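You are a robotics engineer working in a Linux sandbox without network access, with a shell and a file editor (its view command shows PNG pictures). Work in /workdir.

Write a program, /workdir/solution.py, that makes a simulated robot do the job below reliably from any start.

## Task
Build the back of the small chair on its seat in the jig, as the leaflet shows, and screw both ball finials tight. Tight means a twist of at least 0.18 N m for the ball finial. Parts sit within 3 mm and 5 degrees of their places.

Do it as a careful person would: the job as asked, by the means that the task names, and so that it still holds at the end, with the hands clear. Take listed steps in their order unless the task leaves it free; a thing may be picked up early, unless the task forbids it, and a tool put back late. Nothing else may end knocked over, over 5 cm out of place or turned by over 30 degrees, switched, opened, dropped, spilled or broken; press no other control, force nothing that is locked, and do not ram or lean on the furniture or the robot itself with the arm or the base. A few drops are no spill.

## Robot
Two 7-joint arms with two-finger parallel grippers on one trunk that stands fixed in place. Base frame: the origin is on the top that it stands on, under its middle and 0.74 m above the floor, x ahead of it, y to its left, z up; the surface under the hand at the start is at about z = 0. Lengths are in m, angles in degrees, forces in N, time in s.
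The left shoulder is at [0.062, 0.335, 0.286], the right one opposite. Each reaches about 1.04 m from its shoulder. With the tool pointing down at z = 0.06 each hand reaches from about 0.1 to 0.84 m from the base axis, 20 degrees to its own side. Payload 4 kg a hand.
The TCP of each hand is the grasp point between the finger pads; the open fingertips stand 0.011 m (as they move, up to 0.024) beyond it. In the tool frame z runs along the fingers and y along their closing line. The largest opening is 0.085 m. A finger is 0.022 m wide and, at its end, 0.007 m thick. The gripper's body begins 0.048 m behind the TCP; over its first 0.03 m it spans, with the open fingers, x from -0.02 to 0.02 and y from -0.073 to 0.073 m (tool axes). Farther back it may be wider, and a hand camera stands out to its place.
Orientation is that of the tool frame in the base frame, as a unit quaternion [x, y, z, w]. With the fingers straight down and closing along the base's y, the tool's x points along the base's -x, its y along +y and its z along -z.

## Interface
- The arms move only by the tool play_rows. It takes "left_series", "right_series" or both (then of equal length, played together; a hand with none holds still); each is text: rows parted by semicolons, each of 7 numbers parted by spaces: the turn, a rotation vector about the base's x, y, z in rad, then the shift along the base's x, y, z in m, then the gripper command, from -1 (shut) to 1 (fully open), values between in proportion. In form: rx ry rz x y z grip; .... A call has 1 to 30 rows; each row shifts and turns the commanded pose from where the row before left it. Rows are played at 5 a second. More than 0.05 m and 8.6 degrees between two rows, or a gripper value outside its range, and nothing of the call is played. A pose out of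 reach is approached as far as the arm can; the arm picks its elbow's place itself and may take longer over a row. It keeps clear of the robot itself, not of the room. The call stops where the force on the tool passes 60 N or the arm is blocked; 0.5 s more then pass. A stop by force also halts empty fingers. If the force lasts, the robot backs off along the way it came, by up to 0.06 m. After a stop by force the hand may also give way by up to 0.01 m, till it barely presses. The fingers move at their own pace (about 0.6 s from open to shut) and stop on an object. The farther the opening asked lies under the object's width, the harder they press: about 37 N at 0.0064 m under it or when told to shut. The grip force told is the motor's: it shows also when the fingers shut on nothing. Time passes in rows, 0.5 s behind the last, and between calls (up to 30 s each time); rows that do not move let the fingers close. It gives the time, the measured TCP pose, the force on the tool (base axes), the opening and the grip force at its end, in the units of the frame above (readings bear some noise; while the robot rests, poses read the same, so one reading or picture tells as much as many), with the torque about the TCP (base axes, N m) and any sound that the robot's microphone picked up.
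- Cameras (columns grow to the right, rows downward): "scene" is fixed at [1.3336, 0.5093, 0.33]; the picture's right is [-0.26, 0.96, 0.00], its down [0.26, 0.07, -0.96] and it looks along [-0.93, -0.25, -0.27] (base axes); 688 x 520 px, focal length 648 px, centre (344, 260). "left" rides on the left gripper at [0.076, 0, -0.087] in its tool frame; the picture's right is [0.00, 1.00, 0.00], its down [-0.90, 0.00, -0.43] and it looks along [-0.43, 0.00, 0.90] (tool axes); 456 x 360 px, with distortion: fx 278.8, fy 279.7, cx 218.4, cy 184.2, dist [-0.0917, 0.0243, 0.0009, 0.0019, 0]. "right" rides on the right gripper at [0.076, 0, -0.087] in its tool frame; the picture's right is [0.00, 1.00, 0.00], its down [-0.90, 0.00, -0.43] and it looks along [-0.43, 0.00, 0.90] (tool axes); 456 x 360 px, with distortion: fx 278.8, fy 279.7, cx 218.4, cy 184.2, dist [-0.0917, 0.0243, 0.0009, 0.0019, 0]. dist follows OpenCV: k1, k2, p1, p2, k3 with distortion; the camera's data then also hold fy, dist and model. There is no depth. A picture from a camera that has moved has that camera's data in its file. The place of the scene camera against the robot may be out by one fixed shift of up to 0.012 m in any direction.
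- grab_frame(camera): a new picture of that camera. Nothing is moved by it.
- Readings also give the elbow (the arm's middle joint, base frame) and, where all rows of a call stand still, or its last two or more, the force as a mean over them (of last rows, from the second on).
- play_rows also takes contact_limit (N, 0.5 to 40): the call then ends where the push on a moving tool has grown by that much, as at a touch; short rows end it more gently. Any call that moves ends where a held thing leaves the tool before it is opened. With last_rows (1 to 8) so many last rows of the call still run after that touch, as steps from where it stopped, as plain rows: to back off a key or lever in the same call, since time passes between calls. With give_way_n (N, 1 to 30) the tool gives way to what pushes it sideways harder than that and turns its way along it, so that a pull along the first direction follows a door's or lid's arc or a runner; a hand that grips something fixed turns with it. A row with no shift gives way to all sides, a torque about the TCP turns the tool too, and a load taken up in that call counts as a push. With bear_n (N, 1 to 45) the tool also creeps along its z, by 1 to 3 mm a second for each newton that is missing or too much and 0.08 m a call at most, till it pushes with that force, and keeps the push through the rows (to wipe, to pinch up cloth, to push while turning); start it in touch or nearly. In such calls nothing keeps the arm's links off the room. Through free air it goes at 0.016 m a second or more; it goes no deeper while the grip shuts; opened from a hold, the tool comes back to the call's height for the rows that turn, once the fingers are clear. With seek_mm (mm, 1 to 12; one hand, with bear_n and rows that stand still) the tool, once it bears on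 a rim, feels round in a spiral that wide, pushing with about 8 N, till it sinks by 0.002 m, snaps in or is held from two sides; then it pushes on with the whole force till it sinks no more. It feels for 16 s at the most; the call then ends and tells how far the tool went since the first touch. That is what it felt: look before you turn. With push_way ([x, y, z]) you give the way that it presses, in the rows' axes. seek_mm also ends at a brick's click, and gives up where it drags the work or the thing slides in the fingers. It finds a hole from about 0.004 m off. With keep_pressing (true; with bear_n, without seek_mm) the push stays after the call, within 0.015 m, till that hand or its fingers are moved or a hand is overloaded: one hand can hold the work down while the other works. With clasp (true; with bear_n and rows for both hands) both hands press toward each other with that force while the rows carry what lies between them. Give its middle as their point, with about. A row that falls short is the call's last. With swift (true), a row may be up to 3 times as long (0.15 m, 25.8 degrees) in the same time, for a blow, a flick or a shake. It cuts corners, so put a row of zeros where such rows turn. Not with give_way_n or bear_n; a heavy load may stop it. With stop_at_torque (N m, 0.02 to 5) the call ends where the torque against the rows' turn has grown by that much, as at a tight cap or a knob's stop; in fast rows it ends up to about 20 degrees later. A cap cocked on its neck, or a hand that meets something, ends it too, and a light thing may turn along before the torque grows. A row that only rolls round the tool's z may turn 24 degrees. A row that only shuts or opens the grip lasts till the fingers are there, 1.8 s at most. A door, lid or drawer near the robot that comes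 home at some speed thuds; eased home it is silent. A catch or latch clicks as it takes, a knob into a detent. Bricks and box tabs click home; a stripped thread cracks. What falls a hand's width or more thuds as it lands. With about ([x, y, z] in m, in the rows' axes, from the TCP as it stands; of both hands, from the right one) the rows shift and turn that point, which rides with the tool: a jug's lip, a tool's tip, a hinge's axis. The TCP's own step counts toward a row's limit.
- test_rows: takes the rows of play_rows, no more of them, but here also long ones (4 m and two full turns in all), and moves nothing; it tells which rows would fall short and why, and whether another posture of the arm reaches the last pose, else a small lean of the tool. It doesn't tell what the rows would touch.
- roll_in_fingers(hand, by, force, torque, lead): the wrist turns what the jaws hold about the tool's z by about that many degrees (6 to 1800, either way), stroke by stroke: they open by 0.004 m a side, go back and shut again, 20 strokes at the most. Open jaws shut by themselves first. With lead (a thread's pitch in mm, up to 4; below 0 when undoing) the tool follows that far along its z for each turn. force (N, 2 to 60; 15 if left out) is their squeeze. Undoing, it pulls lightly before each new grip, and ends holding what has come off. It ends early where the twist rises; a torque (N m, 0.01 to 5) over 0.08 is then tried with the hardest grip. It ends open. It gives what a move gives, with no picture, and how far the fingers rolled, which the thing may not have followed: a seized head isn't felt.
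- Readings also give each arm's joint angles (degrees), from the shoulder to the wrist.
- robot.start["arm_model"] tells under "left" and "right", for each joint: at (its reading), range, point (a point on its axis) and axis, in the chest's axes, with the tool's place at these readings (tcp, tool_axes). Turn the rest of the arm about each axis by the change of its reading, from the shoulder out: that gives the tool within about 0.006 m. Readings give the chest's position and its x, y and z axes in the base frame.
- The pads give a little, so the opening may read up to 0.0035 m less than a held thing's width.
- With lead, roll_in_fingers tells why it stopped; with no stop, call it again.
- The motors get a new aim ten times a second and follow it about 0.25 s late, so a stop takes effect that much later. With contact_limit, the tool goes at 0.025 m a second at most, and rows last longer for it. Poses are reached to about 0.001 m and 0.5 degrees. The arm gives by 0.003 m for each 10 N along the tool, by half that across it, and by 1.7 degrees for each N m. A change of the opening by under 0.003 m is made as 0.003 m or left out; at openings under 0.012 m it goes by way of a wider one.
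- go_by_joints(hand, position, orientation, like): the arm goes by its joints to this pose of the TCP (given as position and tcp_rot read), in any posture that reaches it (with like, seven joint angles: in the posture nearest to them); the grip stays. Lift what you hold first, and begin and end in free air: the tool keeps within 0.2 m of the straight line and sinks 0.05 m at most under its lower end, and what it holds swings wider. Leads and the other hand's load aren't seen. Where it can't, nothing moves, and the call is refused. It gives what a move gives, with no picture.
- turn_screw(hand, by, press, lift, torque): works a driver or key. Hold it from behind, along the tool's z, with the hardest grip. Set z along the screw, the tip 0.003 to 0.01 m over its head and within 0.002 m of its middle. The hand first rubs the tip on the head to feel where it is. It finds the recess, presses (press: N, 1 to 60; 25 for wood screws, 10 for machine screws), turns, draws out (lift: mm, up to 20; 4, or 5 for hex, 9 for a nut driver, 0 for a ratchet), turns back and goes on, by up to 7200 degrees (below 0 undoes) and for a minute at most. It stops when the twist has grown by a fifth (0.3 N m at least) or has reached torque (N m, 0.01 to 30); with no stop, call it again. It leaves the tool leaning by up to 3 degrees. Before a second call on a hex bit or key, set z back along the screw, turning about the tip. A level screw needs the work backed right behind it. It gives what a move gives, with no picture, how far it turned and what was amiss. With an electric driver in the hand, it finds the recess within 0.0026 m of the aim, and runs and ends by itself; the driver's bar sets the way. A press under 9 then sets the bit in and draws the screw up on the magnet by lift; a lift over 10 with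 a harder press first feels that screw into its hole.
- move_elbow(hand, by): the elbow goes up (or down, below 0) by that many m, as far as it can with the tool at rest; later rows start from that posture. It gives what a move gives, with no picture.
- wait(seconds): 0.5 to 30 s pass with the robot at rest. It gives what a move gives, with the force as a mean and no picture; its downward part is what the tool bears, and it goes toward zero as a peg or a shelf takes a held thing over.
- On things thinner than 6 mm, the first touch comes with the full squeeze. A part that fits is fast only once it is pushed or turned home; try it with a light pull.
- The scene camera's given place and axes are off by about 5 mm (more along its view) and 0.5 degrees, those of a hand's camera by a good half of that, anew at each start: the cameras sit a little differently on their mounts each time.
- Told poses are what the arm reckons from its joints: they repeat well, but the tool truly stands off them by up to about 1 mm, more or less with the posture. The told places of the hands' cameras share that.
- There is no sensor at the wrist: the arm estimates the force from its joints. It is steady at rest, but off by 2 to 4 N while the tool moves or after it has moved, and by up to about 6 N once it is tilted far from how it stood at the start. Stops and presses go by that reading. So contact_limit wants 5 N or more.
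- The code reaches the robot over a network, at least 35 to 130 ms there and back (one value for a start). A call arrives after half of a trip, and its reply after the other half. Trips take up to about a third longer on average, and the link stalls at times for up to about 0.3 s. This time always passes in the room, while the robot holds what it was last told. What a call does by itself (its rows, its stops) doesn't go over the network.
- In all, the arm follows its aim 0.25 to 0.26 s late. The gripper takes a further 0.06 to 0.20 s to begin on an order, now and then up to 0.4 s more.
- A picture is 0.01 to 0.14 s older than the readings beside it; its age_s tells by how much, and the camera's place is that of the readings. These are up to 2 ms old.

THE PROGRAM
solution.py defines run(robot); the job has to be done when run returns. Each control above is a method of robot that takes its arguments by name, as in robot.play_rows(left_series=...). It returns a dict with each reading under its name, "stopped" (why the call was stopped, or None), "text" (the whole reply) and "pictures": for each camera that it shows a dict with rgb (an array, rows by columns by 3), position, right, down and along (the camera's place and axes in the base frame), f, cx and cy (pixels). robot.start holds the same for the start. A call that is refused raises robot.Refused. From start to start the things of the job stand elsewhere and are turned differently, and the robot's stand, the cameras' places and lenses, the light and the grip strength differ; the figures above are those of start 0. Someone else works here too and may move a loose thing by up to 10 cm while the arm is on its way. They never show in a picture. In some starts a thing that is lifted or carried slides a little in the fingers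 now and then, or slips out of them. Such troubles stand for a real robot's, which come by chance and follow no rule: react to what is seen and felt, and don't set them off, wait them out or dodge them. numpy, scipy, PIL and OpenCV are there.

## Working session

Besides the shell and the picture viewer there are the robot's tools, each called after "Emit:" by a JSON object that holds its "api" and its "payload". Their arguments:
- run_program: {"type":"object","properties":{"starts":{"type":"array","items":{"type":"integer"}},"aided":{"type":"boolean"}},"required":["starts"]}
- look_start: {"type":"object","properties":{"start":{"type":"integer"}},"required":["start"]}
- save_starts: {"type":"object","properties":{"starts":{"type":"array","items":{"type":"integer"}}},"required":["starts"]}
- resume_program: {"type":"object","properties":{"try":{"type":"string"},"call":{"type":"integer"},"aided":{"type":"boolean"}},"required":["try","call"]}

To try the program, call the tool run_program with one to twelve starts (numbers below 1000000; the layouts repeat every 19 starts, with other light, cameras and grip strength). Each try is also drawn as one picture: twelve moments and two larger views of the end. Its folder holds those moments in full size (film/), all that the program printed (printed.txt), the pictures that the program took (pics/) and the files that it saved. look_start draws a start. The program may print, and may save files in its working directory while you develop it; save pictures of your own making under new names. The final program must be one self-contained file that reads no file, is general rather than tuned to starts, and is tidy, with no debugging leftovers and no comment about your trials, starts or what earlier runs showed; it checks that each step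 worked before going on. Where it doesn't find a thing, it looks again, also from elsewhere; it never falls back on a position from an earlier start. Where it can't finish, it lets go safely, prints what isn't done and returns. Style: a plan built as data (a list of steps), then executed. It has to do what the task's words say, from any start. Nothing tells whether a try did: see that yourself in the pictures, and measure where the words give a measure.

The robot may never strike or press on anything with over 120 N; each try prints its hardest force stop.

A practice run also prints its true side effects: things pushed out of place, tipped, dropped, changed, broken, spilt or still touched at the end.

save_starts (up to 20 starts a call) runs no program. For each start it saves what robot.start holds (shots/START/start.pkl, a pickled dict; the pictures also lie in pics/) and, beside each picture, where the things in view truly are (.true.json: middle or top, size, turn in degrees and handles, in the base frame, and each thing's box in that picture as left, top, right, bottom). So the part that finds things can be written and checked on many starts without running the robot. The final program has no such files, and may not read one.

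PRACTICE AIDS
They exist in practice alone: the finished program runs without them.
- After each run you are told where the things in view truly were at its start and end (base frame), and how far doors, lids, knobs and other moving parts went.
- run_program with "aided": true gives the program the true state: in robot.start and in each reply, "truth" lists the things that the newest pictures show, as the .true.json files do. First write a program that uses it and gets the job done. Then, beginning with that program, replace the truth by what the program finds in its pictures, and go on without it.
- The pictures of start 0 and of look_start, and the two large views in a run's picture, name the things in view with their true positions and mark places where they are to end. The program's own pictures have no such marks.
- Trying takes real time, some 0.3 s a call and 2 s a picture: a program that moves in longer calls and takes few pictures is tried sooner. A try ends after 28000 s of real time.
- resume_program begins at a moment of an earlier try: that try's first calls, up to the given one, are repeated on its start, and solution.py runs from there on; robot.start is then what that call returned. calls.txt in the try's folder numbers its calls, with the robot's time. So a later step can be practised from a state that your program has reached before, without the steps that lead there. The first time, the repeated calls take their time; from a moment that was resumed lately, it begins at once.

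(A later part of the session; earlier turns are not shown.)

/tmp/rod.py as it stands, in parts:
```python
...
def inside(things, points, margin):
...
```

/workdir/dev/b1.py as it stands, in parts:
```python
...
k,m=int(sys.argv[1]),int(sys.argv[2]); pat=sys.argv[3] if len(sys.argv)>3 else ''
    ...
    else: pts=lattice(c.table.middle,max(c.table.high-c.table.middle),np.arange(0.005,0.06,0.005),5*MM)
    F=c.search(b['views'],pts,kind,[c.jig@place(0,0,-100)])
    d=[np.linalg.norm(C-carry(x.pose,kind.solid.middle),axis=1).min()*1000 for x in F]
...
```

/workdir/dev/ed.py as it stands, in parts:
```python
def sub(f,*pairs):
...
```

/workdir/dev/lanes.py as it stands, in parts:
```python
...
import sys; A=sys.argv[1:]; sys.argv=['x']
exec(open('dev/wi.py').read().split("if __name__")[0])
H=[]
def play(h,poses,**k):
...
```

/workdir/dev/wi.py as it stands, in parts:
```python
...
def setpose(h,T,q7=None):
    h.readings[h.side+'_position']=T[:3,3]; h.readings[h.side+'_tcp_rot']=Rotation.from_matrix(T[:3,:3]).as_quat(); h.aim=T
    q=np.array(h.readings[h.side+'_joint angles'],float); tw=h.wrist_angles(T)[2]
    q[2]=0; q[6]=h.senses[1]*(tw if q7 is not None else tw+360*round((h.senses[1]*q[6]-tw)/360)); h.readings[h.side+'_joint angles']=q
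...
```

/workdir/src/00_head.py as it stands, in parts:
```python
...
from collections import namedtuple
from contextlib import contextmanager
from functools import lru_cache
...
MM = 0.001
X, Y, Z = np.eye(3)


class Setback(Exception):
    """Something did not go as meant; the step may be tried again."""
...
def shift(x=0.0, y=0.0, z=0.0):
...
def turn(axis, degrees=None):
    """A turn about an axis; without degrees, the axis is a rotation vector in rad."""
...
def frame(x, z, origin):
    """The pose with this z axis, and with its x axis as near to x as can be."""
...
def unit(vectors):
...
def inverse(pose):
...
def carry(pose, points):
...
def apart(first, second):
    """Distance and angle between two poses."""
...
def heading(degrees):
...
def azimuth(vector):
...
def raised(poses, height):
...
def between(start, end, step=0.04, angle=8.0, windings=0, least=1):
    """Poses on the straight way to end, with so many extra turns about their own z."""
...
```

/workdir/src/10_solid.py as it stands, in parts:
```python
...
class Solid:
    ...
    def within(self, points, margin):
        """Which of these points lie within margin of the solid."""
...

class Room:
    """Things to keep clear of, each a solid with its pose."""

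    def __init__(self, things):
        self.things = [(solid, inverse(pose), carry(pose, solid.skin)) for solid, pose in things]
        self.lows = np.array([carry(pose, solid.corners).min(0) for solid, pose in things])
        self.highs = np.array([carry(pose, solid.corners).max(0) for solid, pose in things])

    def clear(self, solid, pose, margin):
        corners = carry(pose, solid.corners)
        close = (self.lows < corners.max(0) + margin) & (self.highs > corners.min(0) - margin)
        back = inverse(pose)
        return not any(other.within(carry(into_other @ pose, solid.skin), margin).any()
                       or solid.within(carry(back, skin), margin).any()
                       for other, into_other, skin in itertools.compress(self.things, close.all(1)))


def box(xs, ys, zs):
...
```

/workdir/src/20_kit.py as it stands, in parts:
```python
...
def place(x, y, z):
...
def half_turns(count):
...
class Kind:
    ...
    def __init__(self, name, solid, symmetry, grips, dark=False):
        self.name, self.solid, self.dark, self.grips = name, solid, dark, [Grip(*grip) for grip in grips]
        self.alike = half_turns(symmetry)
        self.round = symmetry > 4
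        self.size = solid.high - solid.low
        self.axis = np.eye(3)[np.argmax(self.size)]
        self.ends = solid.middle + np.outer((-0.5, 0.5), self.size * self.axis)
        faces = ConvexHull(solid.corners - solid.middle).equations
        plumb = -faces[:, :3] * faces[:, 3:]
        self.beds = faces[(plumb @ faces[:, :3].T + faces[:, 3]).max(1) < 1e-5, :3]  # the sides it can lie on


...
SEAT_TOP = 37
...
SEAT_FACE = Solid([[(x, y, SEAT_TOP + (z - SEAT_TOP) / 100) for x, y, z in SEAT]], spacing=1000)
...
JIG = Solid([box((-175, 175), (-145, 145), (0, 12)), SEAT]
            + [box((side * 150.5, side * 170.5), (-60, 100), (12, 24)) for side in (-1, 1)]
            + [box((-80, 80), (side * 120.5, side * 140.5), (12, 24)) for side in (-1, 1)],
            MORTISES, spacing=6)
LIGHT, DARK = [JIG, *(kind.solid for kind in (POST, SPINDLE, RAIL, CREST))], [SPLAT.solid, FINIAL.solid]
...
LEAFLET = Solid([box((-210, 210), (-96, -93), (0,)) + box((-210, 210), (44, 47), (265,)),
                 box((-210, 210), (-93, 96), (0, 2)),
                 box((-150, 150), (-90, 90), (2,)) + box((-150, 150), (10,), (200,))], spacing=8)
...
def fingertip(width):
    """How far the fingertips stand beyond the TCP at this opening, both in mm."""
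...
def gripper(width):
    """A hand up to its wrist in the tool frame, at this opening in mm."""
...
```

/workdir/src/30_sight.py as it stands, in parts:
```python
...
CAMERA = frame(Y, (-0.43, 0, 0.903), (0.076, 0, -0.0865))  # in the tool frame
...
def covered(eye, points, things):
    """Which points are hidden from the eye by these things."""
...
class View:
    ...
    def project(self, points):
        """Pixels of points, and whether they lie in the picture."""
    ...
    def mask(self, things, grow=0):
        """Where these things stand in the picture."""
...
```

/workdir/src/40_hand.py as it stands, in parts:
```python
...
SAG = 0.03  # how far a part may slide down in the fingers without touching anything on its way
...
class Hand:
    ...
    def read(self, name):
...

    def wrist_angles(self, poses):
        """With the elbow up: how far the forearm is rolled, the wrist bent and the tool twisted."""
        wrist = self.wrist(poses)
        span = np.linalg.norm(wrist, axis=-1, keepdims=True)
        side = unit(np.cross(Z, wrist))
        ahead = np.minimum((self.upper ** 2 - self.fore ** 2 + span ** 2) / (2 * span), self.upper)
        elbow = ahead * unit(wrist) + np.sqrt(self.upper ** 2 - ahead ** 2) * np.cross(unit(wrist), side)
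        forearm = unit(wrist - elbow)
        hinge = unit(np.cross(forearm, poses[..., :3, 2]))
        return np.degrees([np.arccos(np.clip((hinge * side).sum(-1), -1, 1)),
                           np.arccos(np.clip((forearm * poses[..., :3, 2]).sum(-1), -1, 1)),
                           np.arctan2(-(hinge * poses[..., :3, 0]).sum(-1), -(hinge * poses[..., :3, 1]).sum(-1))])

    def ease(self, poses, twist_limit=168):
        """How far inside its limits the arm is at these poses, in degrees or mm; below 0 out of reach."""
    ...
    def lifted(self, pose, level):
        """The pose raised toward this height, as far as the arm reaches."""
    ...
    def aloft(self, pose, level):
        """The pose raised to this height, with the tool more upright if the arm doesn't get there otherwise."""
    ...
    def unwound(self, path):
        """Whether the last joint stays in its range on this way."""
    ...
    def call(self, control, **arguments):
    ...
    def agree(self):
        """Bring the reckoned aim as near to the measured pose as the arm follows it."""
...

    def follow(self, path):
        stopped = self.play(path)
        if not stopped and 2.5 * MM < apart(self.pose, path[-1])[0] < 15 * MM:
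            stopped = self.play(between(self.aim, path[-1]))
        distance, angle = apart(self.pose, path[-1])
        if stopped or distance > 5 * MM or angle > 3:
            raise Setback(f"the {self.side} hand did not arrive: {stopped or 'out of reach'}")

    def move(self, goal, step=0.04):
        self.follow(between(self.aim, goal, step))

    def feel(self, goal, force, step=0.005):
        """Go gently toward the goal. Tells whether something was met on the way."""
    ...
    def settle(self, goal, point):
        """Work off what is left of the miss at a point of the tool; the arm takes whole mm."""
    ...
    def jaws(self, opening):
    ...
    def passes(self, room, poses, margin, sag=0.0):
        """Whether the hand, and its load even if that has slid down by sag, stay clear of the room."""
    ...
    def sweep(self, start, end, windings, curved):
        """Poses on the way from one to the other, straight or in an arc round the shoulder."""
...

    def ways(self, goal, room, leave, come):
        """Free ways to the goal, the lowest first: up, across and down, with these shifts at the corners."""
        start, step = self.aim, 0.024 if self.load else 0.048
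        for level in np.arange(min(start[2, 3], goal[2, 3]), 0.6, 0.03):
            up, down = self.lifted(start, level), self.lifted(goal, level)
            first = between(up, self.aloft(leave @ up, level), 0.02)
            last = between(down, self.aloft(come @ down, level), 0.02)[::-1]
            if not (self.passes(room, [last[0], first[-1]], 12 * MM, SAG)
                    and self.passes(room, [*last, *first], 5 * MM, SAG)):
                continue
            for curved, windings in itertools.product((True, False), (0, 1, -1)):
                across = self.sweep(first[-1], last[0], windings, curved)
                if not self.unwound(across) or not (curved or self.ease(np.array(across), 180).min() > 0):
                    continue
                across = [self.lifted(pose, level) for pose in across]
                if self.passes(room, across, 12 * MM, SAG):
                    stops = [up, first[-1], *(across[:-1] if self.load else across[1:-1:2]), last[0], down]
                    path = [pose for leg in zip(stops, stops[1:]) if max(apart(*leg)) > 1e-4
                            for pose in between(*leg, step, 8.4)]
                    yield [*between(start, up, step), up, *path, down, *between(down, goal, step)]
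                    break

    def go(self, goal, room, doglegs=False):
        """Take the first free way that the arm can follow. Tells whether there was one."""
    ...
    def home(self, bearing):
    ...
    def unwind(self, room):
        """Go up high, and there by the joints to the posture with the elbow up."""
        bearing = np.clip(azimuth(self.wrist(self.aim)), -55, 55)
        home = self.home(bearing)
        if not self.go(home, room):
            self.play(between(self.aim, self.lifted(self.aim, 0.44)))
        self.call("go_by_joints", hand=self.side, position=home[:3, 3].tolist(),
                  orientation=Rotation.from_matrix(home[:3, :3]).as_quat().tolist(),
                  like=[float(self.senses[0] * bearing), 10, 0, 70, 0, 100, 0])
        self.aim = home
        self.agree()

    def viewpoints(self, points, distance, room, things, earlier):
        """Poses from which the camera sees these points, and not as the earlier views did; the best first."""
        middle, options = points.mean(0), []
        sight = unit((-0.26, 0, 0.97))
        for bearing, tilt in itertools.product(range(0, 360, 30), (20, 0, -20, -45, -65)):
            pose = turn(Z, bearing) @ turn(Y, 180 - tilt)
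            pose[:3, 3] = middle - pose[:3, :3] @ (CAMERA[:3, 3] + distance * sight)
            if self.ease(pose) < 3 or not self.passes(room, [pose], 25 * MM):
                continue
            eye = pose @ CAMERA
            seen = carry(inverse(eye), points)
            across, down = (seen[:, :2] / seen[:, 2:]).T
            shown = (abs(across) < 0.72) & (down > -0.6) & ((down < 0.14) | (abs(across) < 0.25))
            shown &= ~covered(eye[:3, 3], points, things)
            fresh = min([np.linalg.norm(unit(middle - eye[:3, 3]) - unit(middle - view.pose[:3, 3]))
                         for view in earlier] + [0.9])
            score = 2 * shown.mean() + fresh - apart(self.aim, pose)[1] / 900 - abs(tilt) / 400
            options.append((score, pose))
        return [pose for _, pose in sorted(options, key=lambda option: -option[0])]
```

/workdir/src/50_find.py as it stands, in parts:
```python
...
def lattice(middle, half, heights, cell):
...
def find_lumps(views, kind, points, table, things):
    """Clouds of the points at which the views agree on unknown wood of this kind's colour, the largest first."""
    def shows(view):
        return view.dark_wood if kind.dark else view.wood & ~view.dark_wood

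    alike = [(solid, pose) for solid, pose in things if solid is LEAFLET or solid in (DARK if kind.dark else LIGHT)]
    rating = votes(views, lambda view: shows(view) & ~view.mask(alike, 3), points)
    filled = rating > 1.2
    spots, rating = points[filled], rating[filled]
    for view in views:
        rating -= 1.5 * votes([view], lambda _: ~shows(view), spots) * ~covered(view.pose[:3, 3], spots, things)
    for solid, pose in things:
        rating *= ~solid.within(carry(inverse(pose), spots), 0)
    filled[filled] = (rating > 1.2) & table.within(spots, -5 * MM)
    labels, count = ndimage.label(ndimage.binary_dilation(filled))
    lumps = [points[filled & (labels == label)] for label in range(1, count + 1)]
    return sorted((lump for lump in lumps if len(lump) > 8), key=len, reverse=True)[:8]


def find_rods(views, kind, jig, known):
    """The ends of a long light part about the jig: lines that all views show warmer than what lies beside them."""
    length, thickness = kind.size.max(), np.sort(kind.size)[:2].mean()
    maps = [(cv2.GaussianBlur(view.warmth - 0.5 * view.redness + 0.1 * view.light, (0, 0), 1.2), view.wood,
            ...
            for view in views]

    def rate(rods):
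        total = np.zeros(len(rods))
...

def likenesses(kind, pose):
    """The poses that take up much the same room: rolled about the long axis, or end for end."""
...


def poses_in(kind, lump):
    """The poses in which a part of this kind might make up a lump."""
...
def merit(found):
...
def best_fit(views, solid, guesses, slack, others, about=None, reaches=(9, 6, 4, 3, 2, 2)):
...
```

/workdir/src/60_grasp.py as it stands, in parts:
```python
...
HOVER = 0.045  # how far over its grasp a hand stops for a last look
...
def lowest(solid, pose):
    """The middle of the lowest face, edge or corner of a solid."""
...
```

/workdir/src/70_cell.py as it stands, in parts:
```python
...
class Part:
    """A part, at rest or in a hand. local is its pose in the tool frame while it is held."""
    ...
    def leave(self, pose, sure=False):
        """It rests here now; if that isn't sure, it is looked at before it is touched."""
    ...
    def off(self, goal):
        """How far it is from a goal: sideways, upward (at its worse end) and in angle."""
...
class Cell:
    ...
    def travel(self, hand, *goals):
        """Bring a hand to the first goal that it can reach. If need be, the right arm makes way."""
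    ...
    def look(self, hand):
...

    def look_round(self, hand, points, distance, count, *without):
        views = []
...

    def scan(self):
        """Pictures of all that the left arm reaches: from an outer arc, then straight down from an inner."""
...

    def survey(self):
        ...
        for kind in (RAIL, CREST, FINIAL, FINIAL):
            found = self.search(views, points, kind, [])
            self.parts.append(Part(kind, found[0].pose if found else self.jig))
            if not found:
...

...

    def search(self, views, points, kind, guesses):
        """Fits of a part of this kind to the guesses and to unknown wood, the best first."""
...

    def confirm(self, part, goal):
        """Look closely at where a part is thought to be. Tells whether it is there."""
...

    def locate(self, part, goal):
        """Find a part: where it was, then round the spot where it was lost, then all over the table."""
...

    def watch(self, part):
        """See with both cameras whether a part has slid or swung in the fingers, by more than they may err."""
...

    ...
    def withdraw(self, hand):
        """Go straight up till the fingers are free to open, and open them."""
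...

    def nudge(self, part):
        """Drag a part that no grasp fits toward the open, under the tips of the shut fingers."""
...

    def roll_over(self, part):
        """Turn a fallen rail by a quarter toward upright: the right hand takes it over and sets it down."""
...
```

View /tmp/m.png

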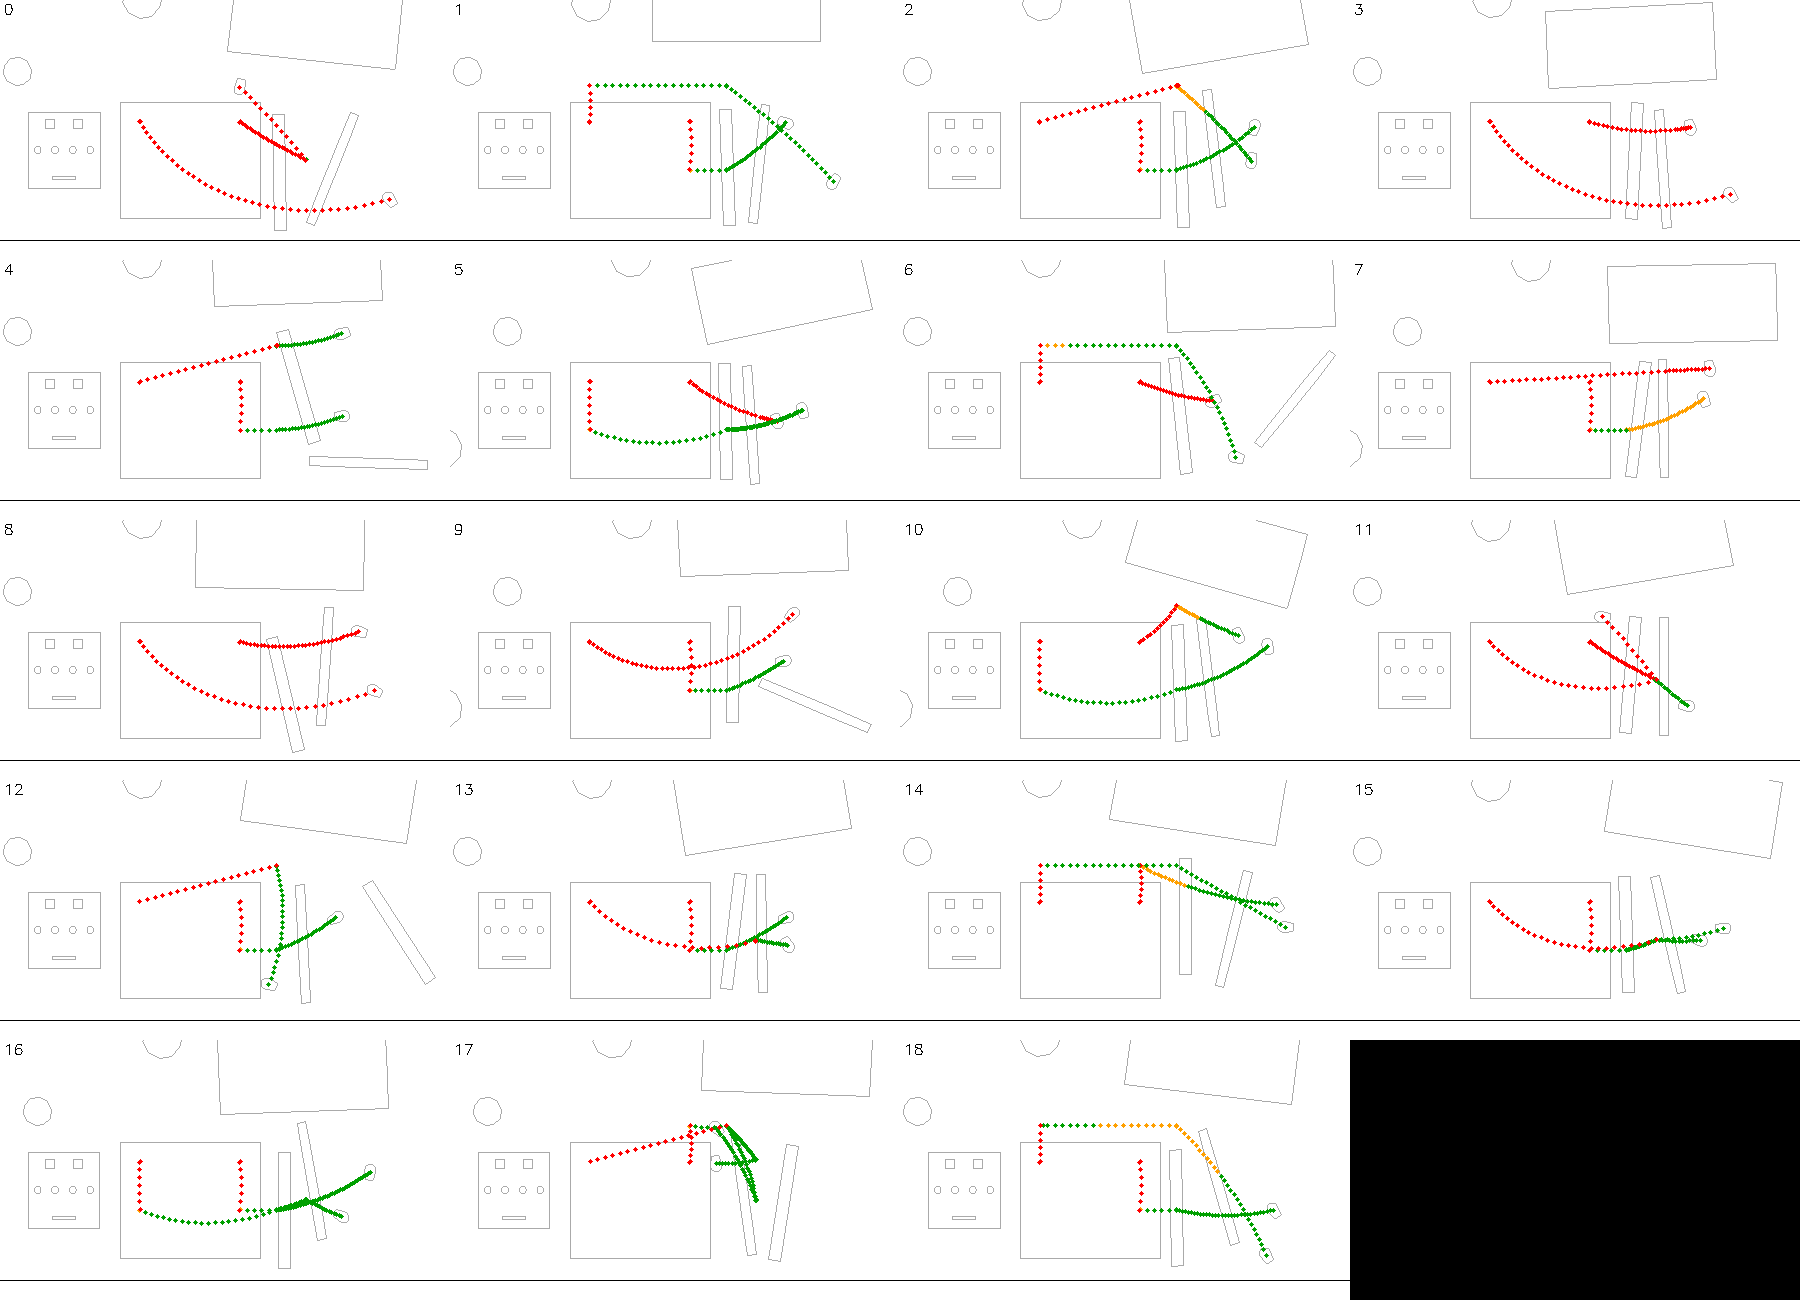

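```bash
cd /workdir; python3 - <<'EOF'
exec(open('dev/ed.py').read())
sub('src/10_solid.py',
("""class Room:""",'''def inside(things, points, margin):
    """Which points lie within margin of any of these things, each a solid with its pose."""
    return np.any([solid.within(carry(inverse(pose), points), margin) for solid, pose in things], axis=0)


class Room:'''),
('"""Things to keep clear of, each a solid with its pose."""','"""Things to keep clear of."""'))
sub('src/00_head.py',
("from contextlib import contextmanager","from contextlib import contextmanager, suppress"),
("X, Y, Z = np.eye(3)\n","X, Y, Z = np.eye(3)\nRANDOM = np.random.default_rng(0)\n"))
sub('src/50_find.py',
("""    for solid, pose in things:
        rating *= ~solid.within(carry(inverse(pose), spots), 0)
    filled[filled] = (rating > 1.2) & table.within(spots, -5 * MM)
""","""    filled[filled] = (rating > 1.2) & table.within(spots, -5 * MM) & ~inside(things, spots, 0)
"""),
(("def find_rods(","def likenesses"),'''def ridge_rating(view, kind, jig, things):
    """A function that tells for rods, given by their ends, how much warmer they show than what is beside them."""
    tint = cv2.GaussianBlur(view.warmth - 0.5 * view.redness + 0.1 * view.light, (0, 0), 1.2)
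    known = (view.mask([thing for thing in things if thing[0] in LIGHT and thing[0] is not JIG], 2)
             | view.mask([(JIG, jig)], 2) & ~view.mask([(SEAT_FACE, jig)], -2))
    weight = np.where(known, 0.55, 1) * ~view.mask([*view.hands, *(each for each in things if each[0] is LEAFLET)], 2)
    weight[[0, -1]] = weight[:, [0, -1]] = 0
    wood, corner = view.wood, (view.width - 1, view.height - 1)

    def rate(rods):
        first, last = view.project(rods)[0].swapaxes(0, 1)
        scale = view.lens[0, 0] / np.maximum(carry(inverse(view.pose), rods.mean(1))[:, 2], 0.1)
        aside = unit(last - first) @ [[0, 1], [-1, 0]] * (0.7 * kind.thickness * scale + 1)[:, None]
        line = np.linspace(first, last, 17)[1::2]
        on, left, right = (tuple(np.clip(np.round(line + side * aside).astype(int), 0, corner).T[::-1])
                           for side in (0, 1, -1))
        ridge = np.where(wood[on], np.clip((tint[on] - np.maximum(tint[left], tint[right])) / 0.04, -0.6, 1), -2)
        return (ridge * weight[on]).mean(1) * np.linalg.norm(last - first, axis=1) / (scale * kind.length)

    return rate


def find_rods(views, kind, spot, jig, things):
    """The ends of a long light part that lies or leans near a spot, even on wood: the best of many draws."""
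    ratings = [ridge_rating(view, kind, jig, things) for view in views]
    floors = RANDOM.choice([0, 12, 24, SEAT_TOP, SEAT_TOP, 80, 91], (800000, 1)) * MM
    feet = (spot + RANDOM.uniform(-0.27, 0.27, (len(floors), 3))) * (1, 1, 0) + floors * Z
    feet = feet[inside(things, feet, 2 * MM)] + kind.thickness / 2 * Z
    ways = RANDOM.normal(size=feet.shape)
    ways[:, 2] = np.abs(ways[:, 2]) * RANDOM.choice([0, 0.2, 0.7, 3], len(ways))
    for kept, jitter in ((1500, 5 * MM), (300, 3 * MM), (100, 1.5 * MM), (10, 0)):
        rods = np.stack([feet, feet + kind.length * unit(ways)], 1)
        for share in (0.1, 0.5, 0.9):
            rods = rods[~inside(things, (1 - share, share) @ rods, 0)]
        rods = rods[np.argsort(-sum(rate(rods) for rate in ratings))]
        distinct = np.unique(np.round(rods.mean(1) / (0.04 - 6 * jitter)), axis=0, return_index=True)[1]
        rods = rods[np.sort(distinct)[:kept]]
        feet, tops = np.repeat(rods, 30000 // kept, axis=0).swapaxes(0, 1)
        ways = tops - feet + 2 * jitter * RANDOM.normal(size=feet.shape)
        slide = 3 * unit(ways) * RANDOM.normal(size=(len(feet), 1))
        feet = feet + jitter * (RANDOM.normal(size=feet.shape) + slide) * (1, 1, 0)
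    return list(rods)


def plausible(kind, found, things):
    """Whether a fit leaves the part's middle outside of all that is known."""
    core = carry(found.pose, np.linspace(*kind.ends, 11)[3:8])
    return not inside(things, core, -MM).any()


'''))
sub('src/20_kit.py',
("        self.axis = np.eye(3)[np.argmax(self.size)]\n","        self.axis = np.eye(3)[np.argmax(self.size)]\n        self.length, self.thickness = self.size.max(), np.sort(self.size)[:2].mean()\n"))
for f in ('src/50_find.py','src/70_cell.py'):
    s=open(f).read().replace('kind.size.max()','kind.length'); open(f,'w').write(s)
sub('src/40_hand.py',
(("    def wrist_angles(","        forearm = unit("),'''    def elbow(self, poses):
        """Where the elbow is when it is up, from the shoulder."""
        wrist = self.wrist(poses)
        span = np.linalg.norm(wrist, axis=-1, keepdims=True)
        ahead = np.minimum((self.upper ** 2 - self.fore ** 2 + span ** 2) / (2 * span), self.upper)
        upward = np.cross(unit(wrist), unit(np.cross(Z, wrist)))
        return ahead * unit(wrist) + np.sqrt(self.upper ** 2 - ahead ** 2) * upward

    def wrist_angles(self, poses):
        """With the elbow up: how far the forearm is rolled, the wrist bent and the tool twisted."""
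        wrist = self.wrist(poses)
        side, elbow = unit(np.cross(Z, wrist)), self.elbow(poses)
'''),
(("    def follow(","        if not stopped and 2.5"),'''    def follow(self, path):
        """Go along a path. Long turns are made in stages, so that the elbow can't swing out far unnoticed."""
        turning = sum(apart(*row)[1] for row in zip(path, path[1:]))
        for stage in np.array_split(path, 1 + int(turning / 80)):
            if np.linalg.norm(self.read("elbow") - self.shoulder - self.elbow(self.pose)) > 0.16:
                self.call("move_elbow", hand=self.side, by=0.3)
            stopped = self.play(stage)
            if stopped:
                break
'''),
(("    def ways(","    def go("),'''    def sunk(self, track, room, start, end):
        """A track let down as far as is safe between these heights of its ends, so that a slip is no long fall."""
        def low(pose):
            lower = (raised(pose, -drop) for drop in np.arange(0.015, pose[2, 3] - min(start, end), 0.015))
            return [pose, *itertools.takewhile(lambda each: self.ease(each, 180) > 0
                                               and self.passes(room, [each], 12 * MM, SAG), lower)][-1][2, 3]

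        needs = ndimage.maximum_filter1d([start, *map(low, track), end], 3)[1:-1]
        heights = np.minimum(np.maximum.accumulate(needs), np.maximum.accumulate(needs[::-1])[::-1])
        return [raised(pose, min(height - pose[2, 3], 0)) for pose, height in zip(track, heights)]

    def ways(self, goal, room, leave, come):
        """Free ways to the goal, the lowest first: up, across and down, with these shifts at the corners."""
        start, step = self.aim, 0.024 if self.load else 0.048
        for level in np.arange(min(start[2, 3], goal[2, 3]), 0.6, 0.03):
            up, down = self.lifted(start, level), self.lifted(goal, level)
            first = between(up, self.aloft(leave @ up, level), 0.02)
            last = between(down, self.aloft(come @ down, level), 0.02)[::-1]
            if not (self.passes(room, [last[0], first[-1]], 12 * MM, SAG)
                    and self.passes(room, [*last, *first], 5 * MM, SAG)):
                continue
            for curved, windings in itertools.product((not self.load, bool(self.load)), (0, 1, -1)):
                across = self.sweep(first[-1], last[0], windings, curved)
                if not self.unwound(across) or not (curved or self.ease(np.array(across), 180).min() > 0):
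                    continue
                across = [self.lifted(pose, level) for pose in across]
                if self.passes(room, across, 12 * MM, SAG):
                    track = [up, first[-1], *across[1:-1:2], last[0], down]
                    if self.load:
                        track = self.sunk([up, *first, *across, *last, down], room, start[2, 3], goal[2, 3])
                    stops = [start, *track, goal]
                    yield [pose for leg in zip(stops, stops[1:]) if max(apart(*leg)) > 1e-4
                           for pose in between(*leg, step, 8.4)]
                    break

'''),
("""        self.call("go_by_joints", hand=self.side, position=home[:3, 3].tolist(),
                  orientation=Rotation.from_matrix(home[:3, :3]).as_quat().tolist(),
                  like=[float(self.senses[0] * bearing), 10, 0, 70, 0, 100, 0])
        self.aim = home
        self.agree()
""","""        with suppress(self.robot.Refused):
            self.call("go_by_joints", hand=self.side, position=home[:3, 3].tolist(),
                      orientation=Rotation.from_matrix(home[:3, :3]).as_quat().tolist(),
                      like=[float(self.senses[0] * bearing), 10, 0, 70, 0, 100, 0])
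            self.aim = home
            self.agree()
"""),
(("    def viewpoints(",None),'''    def viewpoints(self, points, distance, room, things, earlier, whim):
        """Poses from which the camera sees these points, and not as the earlier views did; the best first.

        whim lets chance have a say, so that a repeated look comes from elsewhere.
        """
        middle, options = points.mean(0), []
        sight = unit((-0.26, 0, 0.97))
        for bearing, tilt, farther in itertools.product(range(0, 360, 30), (35, 20, 0, -20, -45), (0, 0.07, 0.15)):
            pose = turn(Z, bearing) @ turn(Y, 180 - tilt)
            pose[:3, 3] = middle - pose[:3, :3] @ (CAMERA[:3, 3] + (distance + farther) * sight)
            if self.ease(pose) < 8 or abs(azimuth(self.wrist(pose))) > 82 or not self.passes(room, [pose], 25 * MM):
                continue
            eye = pose @ CAMERA
            seen = carry(inverse(eye), points)
            across, down = (seen[:, :2] / seen[:, 2:]).T
            shown = (abs(across) < 0.72) & (down > -0.6) & ((down < 0.14) | (abs(across) < 0.25))
            shown &= ~covered(eye[:3, 3], points, things)
            fresh = min([np.linalg.norm(unit(middle - eye[:3, 3]) - unit(middle - view.pose[:3, 3]))
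                         for view in earlier] + [0.9])
            effort = apart(self.aim, pose)[1] / 900 + abs(tilt) / 400 + 4 * farther
            options.append((2 * shown.mean() + fresh - effort + whim * RANDOM.random(), pose))
        return [pose for _, pose in sorted(options, key=lambda option: -option[0])]
'''))
sub('src/70_cell.py',
(("    def look_round(","    def scan("),'''    def look_round(self, hand, points, distance, count, sought=None):
        views, whim = [], 0.4 * bool(sought and sought.misses)
        for _ in range(count):
            self.travel(hand, *hand.viewpoints(points, distance, self.room(hand), self.things(sought), views, whim)[:8])
            views.append(self.look(hand))
        return views

'''),
("""            found = self.search(views, points, kind, [])
""","""            found = self.search(views, kind, find_lumps(views, kind, points, self.table, self.things()))
"""),
(("    def search(","    def confirm("),'''    def search(self, views, kind, clouds, guesses=()):
        """Fits of a part of this kind to clouds of points and to guessed poses, the best first."""
        found = [best_fit(views, kind.solid, poses, [10] * 6, self.things())
                 for poses in [[guess] for guess in guesses] + [poses_in(kind, cloud) for cloud in clouds]]
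        return sorted((each for each in found if each.quality > 0.53 and merit(each) > 12
                       and plausible(kind, each, self.things())), key=merit, reverse=True)

'''),
("""        if found.quality < enough or found.count < 0.6 * kind.length / solid.spacing:
""","""        if not (found.quality > enough and found.count > 0.6 * kind.length / solid.spacing
                and plausible(kind, found, self.things(part))):
"""),
(("    def locate(","    def watch("),'''    def sightings(self, part, spot):
        """Views and the clouds in them that may be a lost part: round a spot, about the chair, all over the table."""
        kind, views = part.kind, []
        circle = np.array([heading(bearing) for bearing in range(0, 360, 30)])
        back = carry(self.jig, np.array(box(np.linspace(-120, 120, 4), (60, 130), (50, 120))) * MM)
        for targets, distance in ((spot * (1, 1, 0) + 0.03 * Z + 0.13 * circle, 0.4), (back, 0.33)):
            views += self.look_round(self.left, targets, distance, 4, part)
            points = lattice(targets.mean(0), 0.3, np.arange(0.004, 0.29 if kind.dark else 0.16, 0.004), 4 * MM)
            rods = [] if kind.dark else find_rods(views, kind, targets.mean(0), self.jig, self.things())
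            yield views, find_lumps(views, kind, points, self.table, self.things()) + rods
        views = self.scan()
        points = lattice(self.table.middle, max(self.table.high - self.table.middle),
                         np.arange(0.005, 0.06, 0.005), 5 * MM)
        yield views, find_lumps(views, kind, points, self.table, self.things())

    def locate(self, part, goal):
        """Find a part, where it was or elsewhere."""
        self.travel(self.right, self.wayside)
        if part.lost_at is None and self.confirm(part, goal):
            return
        spot, guesses = part.lost_at, [part.rest, goal]
        for views, clouds in self.sightings(part, spot):
            tried = []
            for found in self.search(views, part.kind, clouds, guesses):
                if len(tried) < 2 and all(Part(part.kind, found.pose).off(pose)[0] > 0.02 for pose in tried):
                    tried.append(found.pose)
                    part.leave(found.pose)
                    with suppress(Setback):
                        if self.confirm(part, goal):
                            return
                    part.lost_at = spot
        part.misses += 1
        raise Setback(f"the {part.kind.name} is nowhere to be seen")

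'''),
(("    def nudge(","    def roll_over("),'''    def shoves(self, part):
        """The ways and lengths by which a part may be pushed, those that leave it most in the open first."""
        solid, things = part.kind.solid, self.things(part)
        room, options = Room(things), []
        foot = carry(part.pose, solid.middle) * (1, 1, 0) + lowest(solid, part.pose) * Z
        bearings = [*azimuth(part.pose[:3, :3] @ part.kind.axis) + np.array([0, 180]),
                    *azimuth(self.jig[:3, 0]) + np.arange(0, 360, 30)]
        for way in map(heading, bearings):
            for run in np.arange(0.01, 0.22, 0.01):
                moved = shift(*way * run + 3 * MM * Z) @ part.pose
                if not (room.clear(solid, moved, 0) and self.table.within(foot[None] + way * run + 0.05 * Z, -0.06)):
                    break
                if round(run / 0.01) % 3 == 0:
                    free = np.mean([room.clear(solid, shift(*reach * heading(bearing) + rise * Z) @ moved, 0)
                                    for bearing in range(0, 360, 45) for reach, rise in ((0.025, 0), (0.05, 0.04))])
                    borne = inside(things, foot[None] + way * run, 3 * MM)[0]
                    options.append((free + 0.3 * borne - 0.7 * run + 0.1 * RANDOM.random(), way, run))
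        return [option[1:] for option in sorted(options, key=lambda option: -option[0])]

    def nudge(self, part):
        """Push a part that no grasp fits toward the open, with the shut fingers."""
        hand, solid, fist = self.left, part.kind.solid, gripper(0)
        room, alone = Room(self.things(part)), Room([(solid, part.pose)])
        foot = carry(part.pose, solid.middle) * (1, 1, 0) + (lowest(solid, part.pose) + 3 * MM) * Z
        for (way, run), lean, aside, yaw in itertools.product(
                self.shoves(part), (0, 30, 55), (0, 5, -5), half_turns(4)):
            tool = frame(way, -Z, (0, 0, 0)) @ turn(Y, lean) @ yaw
            tool[:3, 3] = foot + aside * MM * np.cross(Z, way) - lowest(fist, tool)
            if hand.ease(tool) < 0:
                continue
            track = (shift(*-way * back) @ tool for back in np.arange(0, 0.25, 0.005))
            touch = next(pose for pose in track if alone.clear(fist, pose, 3 * MM))
            end = shift(*way * run) @ touch
            start = next((pose for pose in itertools.islice(track, 16) if all(
                each.clear(fist, raised(pose, height), MM) for height in np.arange(0, 0.25, 0.02)
                for each in (room, alone))), None)
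            if start is None:
                continue
            path = between(start, end, 0.01)
            if hand.ease(np.array([raised(start, HOVER), *path])).min() > 0 and all(
                    room.clear(fist, pose, MM) for pose in path):
                break
        else:
            raise Setback(f"there is no way to grasp the {part.kind.name}")
        hand.jaws(0)
        self.travel(hand, raised(start, HOVER))
        hand.settle(raised(start, HOVER), fingertip(0) * MM * Z)
        if not hand.feel(raised(hand.aim, -HOVER), 8):
            hand.feel(shift(*(end - start)[:3, 3]) @ hand.aim, 12)
            part.leave(shift(*way * run) @ part.pose)
            hand.feel(shift(*(start - hand.aim)[:3, 3] * (1, 1, 0)) @ hand.aim, 12)
        self.withdraw(hand)

'''))
EOF
sed -i 's/wrap(Cell,.search.,lambda c,o,b,v,p,k,g:/wrap(Cell,"search",lambda c,o,b,v,k,*g:/' dev/wrap.py; grep -n 'wrap(Cell,"search' dev/wrap.py
python3 - <<'EOF'
exec(open('/workdir/dev/ed.py').read())
sub('dev/wi.py',("    q=np.array(h.readings[h.side+'_joint angles']","    h.readings[h.side+'_elbow']=h.shoulder+h.elbow(T); q=np.array(h.readings[h.side+'_joint angles']"))
sub('dev/b1.py',("    F=c.search(b['views'],pts,kind,[c.jig@place(0,0,-100)])","    F=c.search(b['views'],kind,find_lumps(b['views'],kind,pts,c.table,c.things())+(find_rods(b['views'],kind,spot,c.jig,c.things()) if len(b['views'])==4 and not kind.dark else []))"))
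EOF
export OMP_NUM_THREADS=1; python3 dev/lanes.py "range(12)" "[10,11]" /tmp/a.png > /tmp/o1 2>&1 & python3 dev/lanes.py "range(12,19)" "[10,11]" /tmp/b.png; wait; cat /tmp/o1;  python3 -c "
import cv2,numpy as np
cv2.imwrite('/tmp/m.png',np.vstack([cv2.imread(f) for f in ('/tmp/a.png','/tmp/b.png')]))"
```

```text
35:wrap(Cell,"search",lambda c,o,b,v,k,*g:log('search',k.name,[('%.2f'%f.quality,f.count) for f in o[:3]]))
12 51 rows, 15 high ['t38 c2.4:27', '>t45 c3.1'] 59 rows, 23 high ['t38 c3.1:27', '>t45 c4.2']
13 50 rows, 15 high ['t23 c0.9:27', '>t60 c4.8'] 64 rows, 24 high ['t45 c2.8:27', '>t45 c3.2']
14 54 rows, 15 high ['t38 c2.6:27', '>t45 c3.6'] 62 rows, 13 high ['t38 c2.4:27', '>t45 c3.1']
15 70 rows, 15 high ['t45 c2.8:27', '>t45 c3.2'] 58 rows, 24 high ['t45 c2.8:27', '>t45 c3.4']
16 74 rows, 15 high ['t45 c2.5:27', '>t45 c3.2'] 106 rows, 18 high ['t38 c1.9:27', '>t45 c3.6']
17 66 rows, 13 high ['t45 c2.5:27', '>t45 c3.2'] 88 rows, 26 high ['t45 c2.5:27', '>t45 c3.2']
18 59 rows, 14 high ['t38 c2.7:27', '>t45 c3.6'] 73 rows, 17 high ['t23 c0.8:27', '>t60 c5.2']
0 73 rows, 42 high ['t45 c2.5:27', '>t45 c3.2'] 51 rows, 24 high ['t23 c0.8:27', '>t60 c5.1']
1 51 rows, 16 high ['t23 c1.4:27', '>t60 c4.8'] 64 rows, 15 high ['t27 c5.5:27', '>t60 c6.0']
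2 55 rows, 15 high ['t38 c1.9:27', '>t45 c3.3'] 66 rows, 35 high ['t27 c5.7:27', '>t60 c6.1']
3 37 rows, 16 high ['t23 c1.1:27', '>t60 c4.8'] 50 rows, 24 high ['t23 c0.8:27', '>t60 c5.1']
4 50 rows, 16 high ['t27 c5.7:27', '>t60 c5.8'] 60 rows, 24 high ['t38 c2.1:27', '>t45 c3.1']
5 39 rows, 16 high ['t23 c1.1:27', '>t60 c5.0'] 114 rows, 16 high ['t38 c2.3:27', '>t45 c3.3']
6 34 rows, 22 high ['t38 c1.9:27', '>t45 c3.1'] 64 rows, 14 high ['t38 c2.4:27', '>t45 c3.2']
7 62 rows, 22 high ['t38 c2.3:27', '>t45 c3.6'] 46 rows, 30 high ['t38 c2.3:27', '>t45 c3.1']
8 43 rows, 14 high ['t23 c1.7:27', '>t60 c5.1'] 48 rows, 27 high ['t23 c1.2:27', '>t60 c5.0']
9 49 rows, 15 high ['t38 c2.2:27', '>t45 c3.1'] 54 rows, 35 high ['t38 c1.9:27', '>t45 c3.6']
10 45 rows, 18 high ['t38 c2.4:27', '>t45 c3.2'] 70 rows, 15 high ['t38 c2.1:27', '>t45 c3.4']
11 68 rows, 36 high ['t45 c2.5:27', '>t45 c3.2'] 60 rows, 24 high ['t45 c2.8:27', '>t45 c3.4']
```

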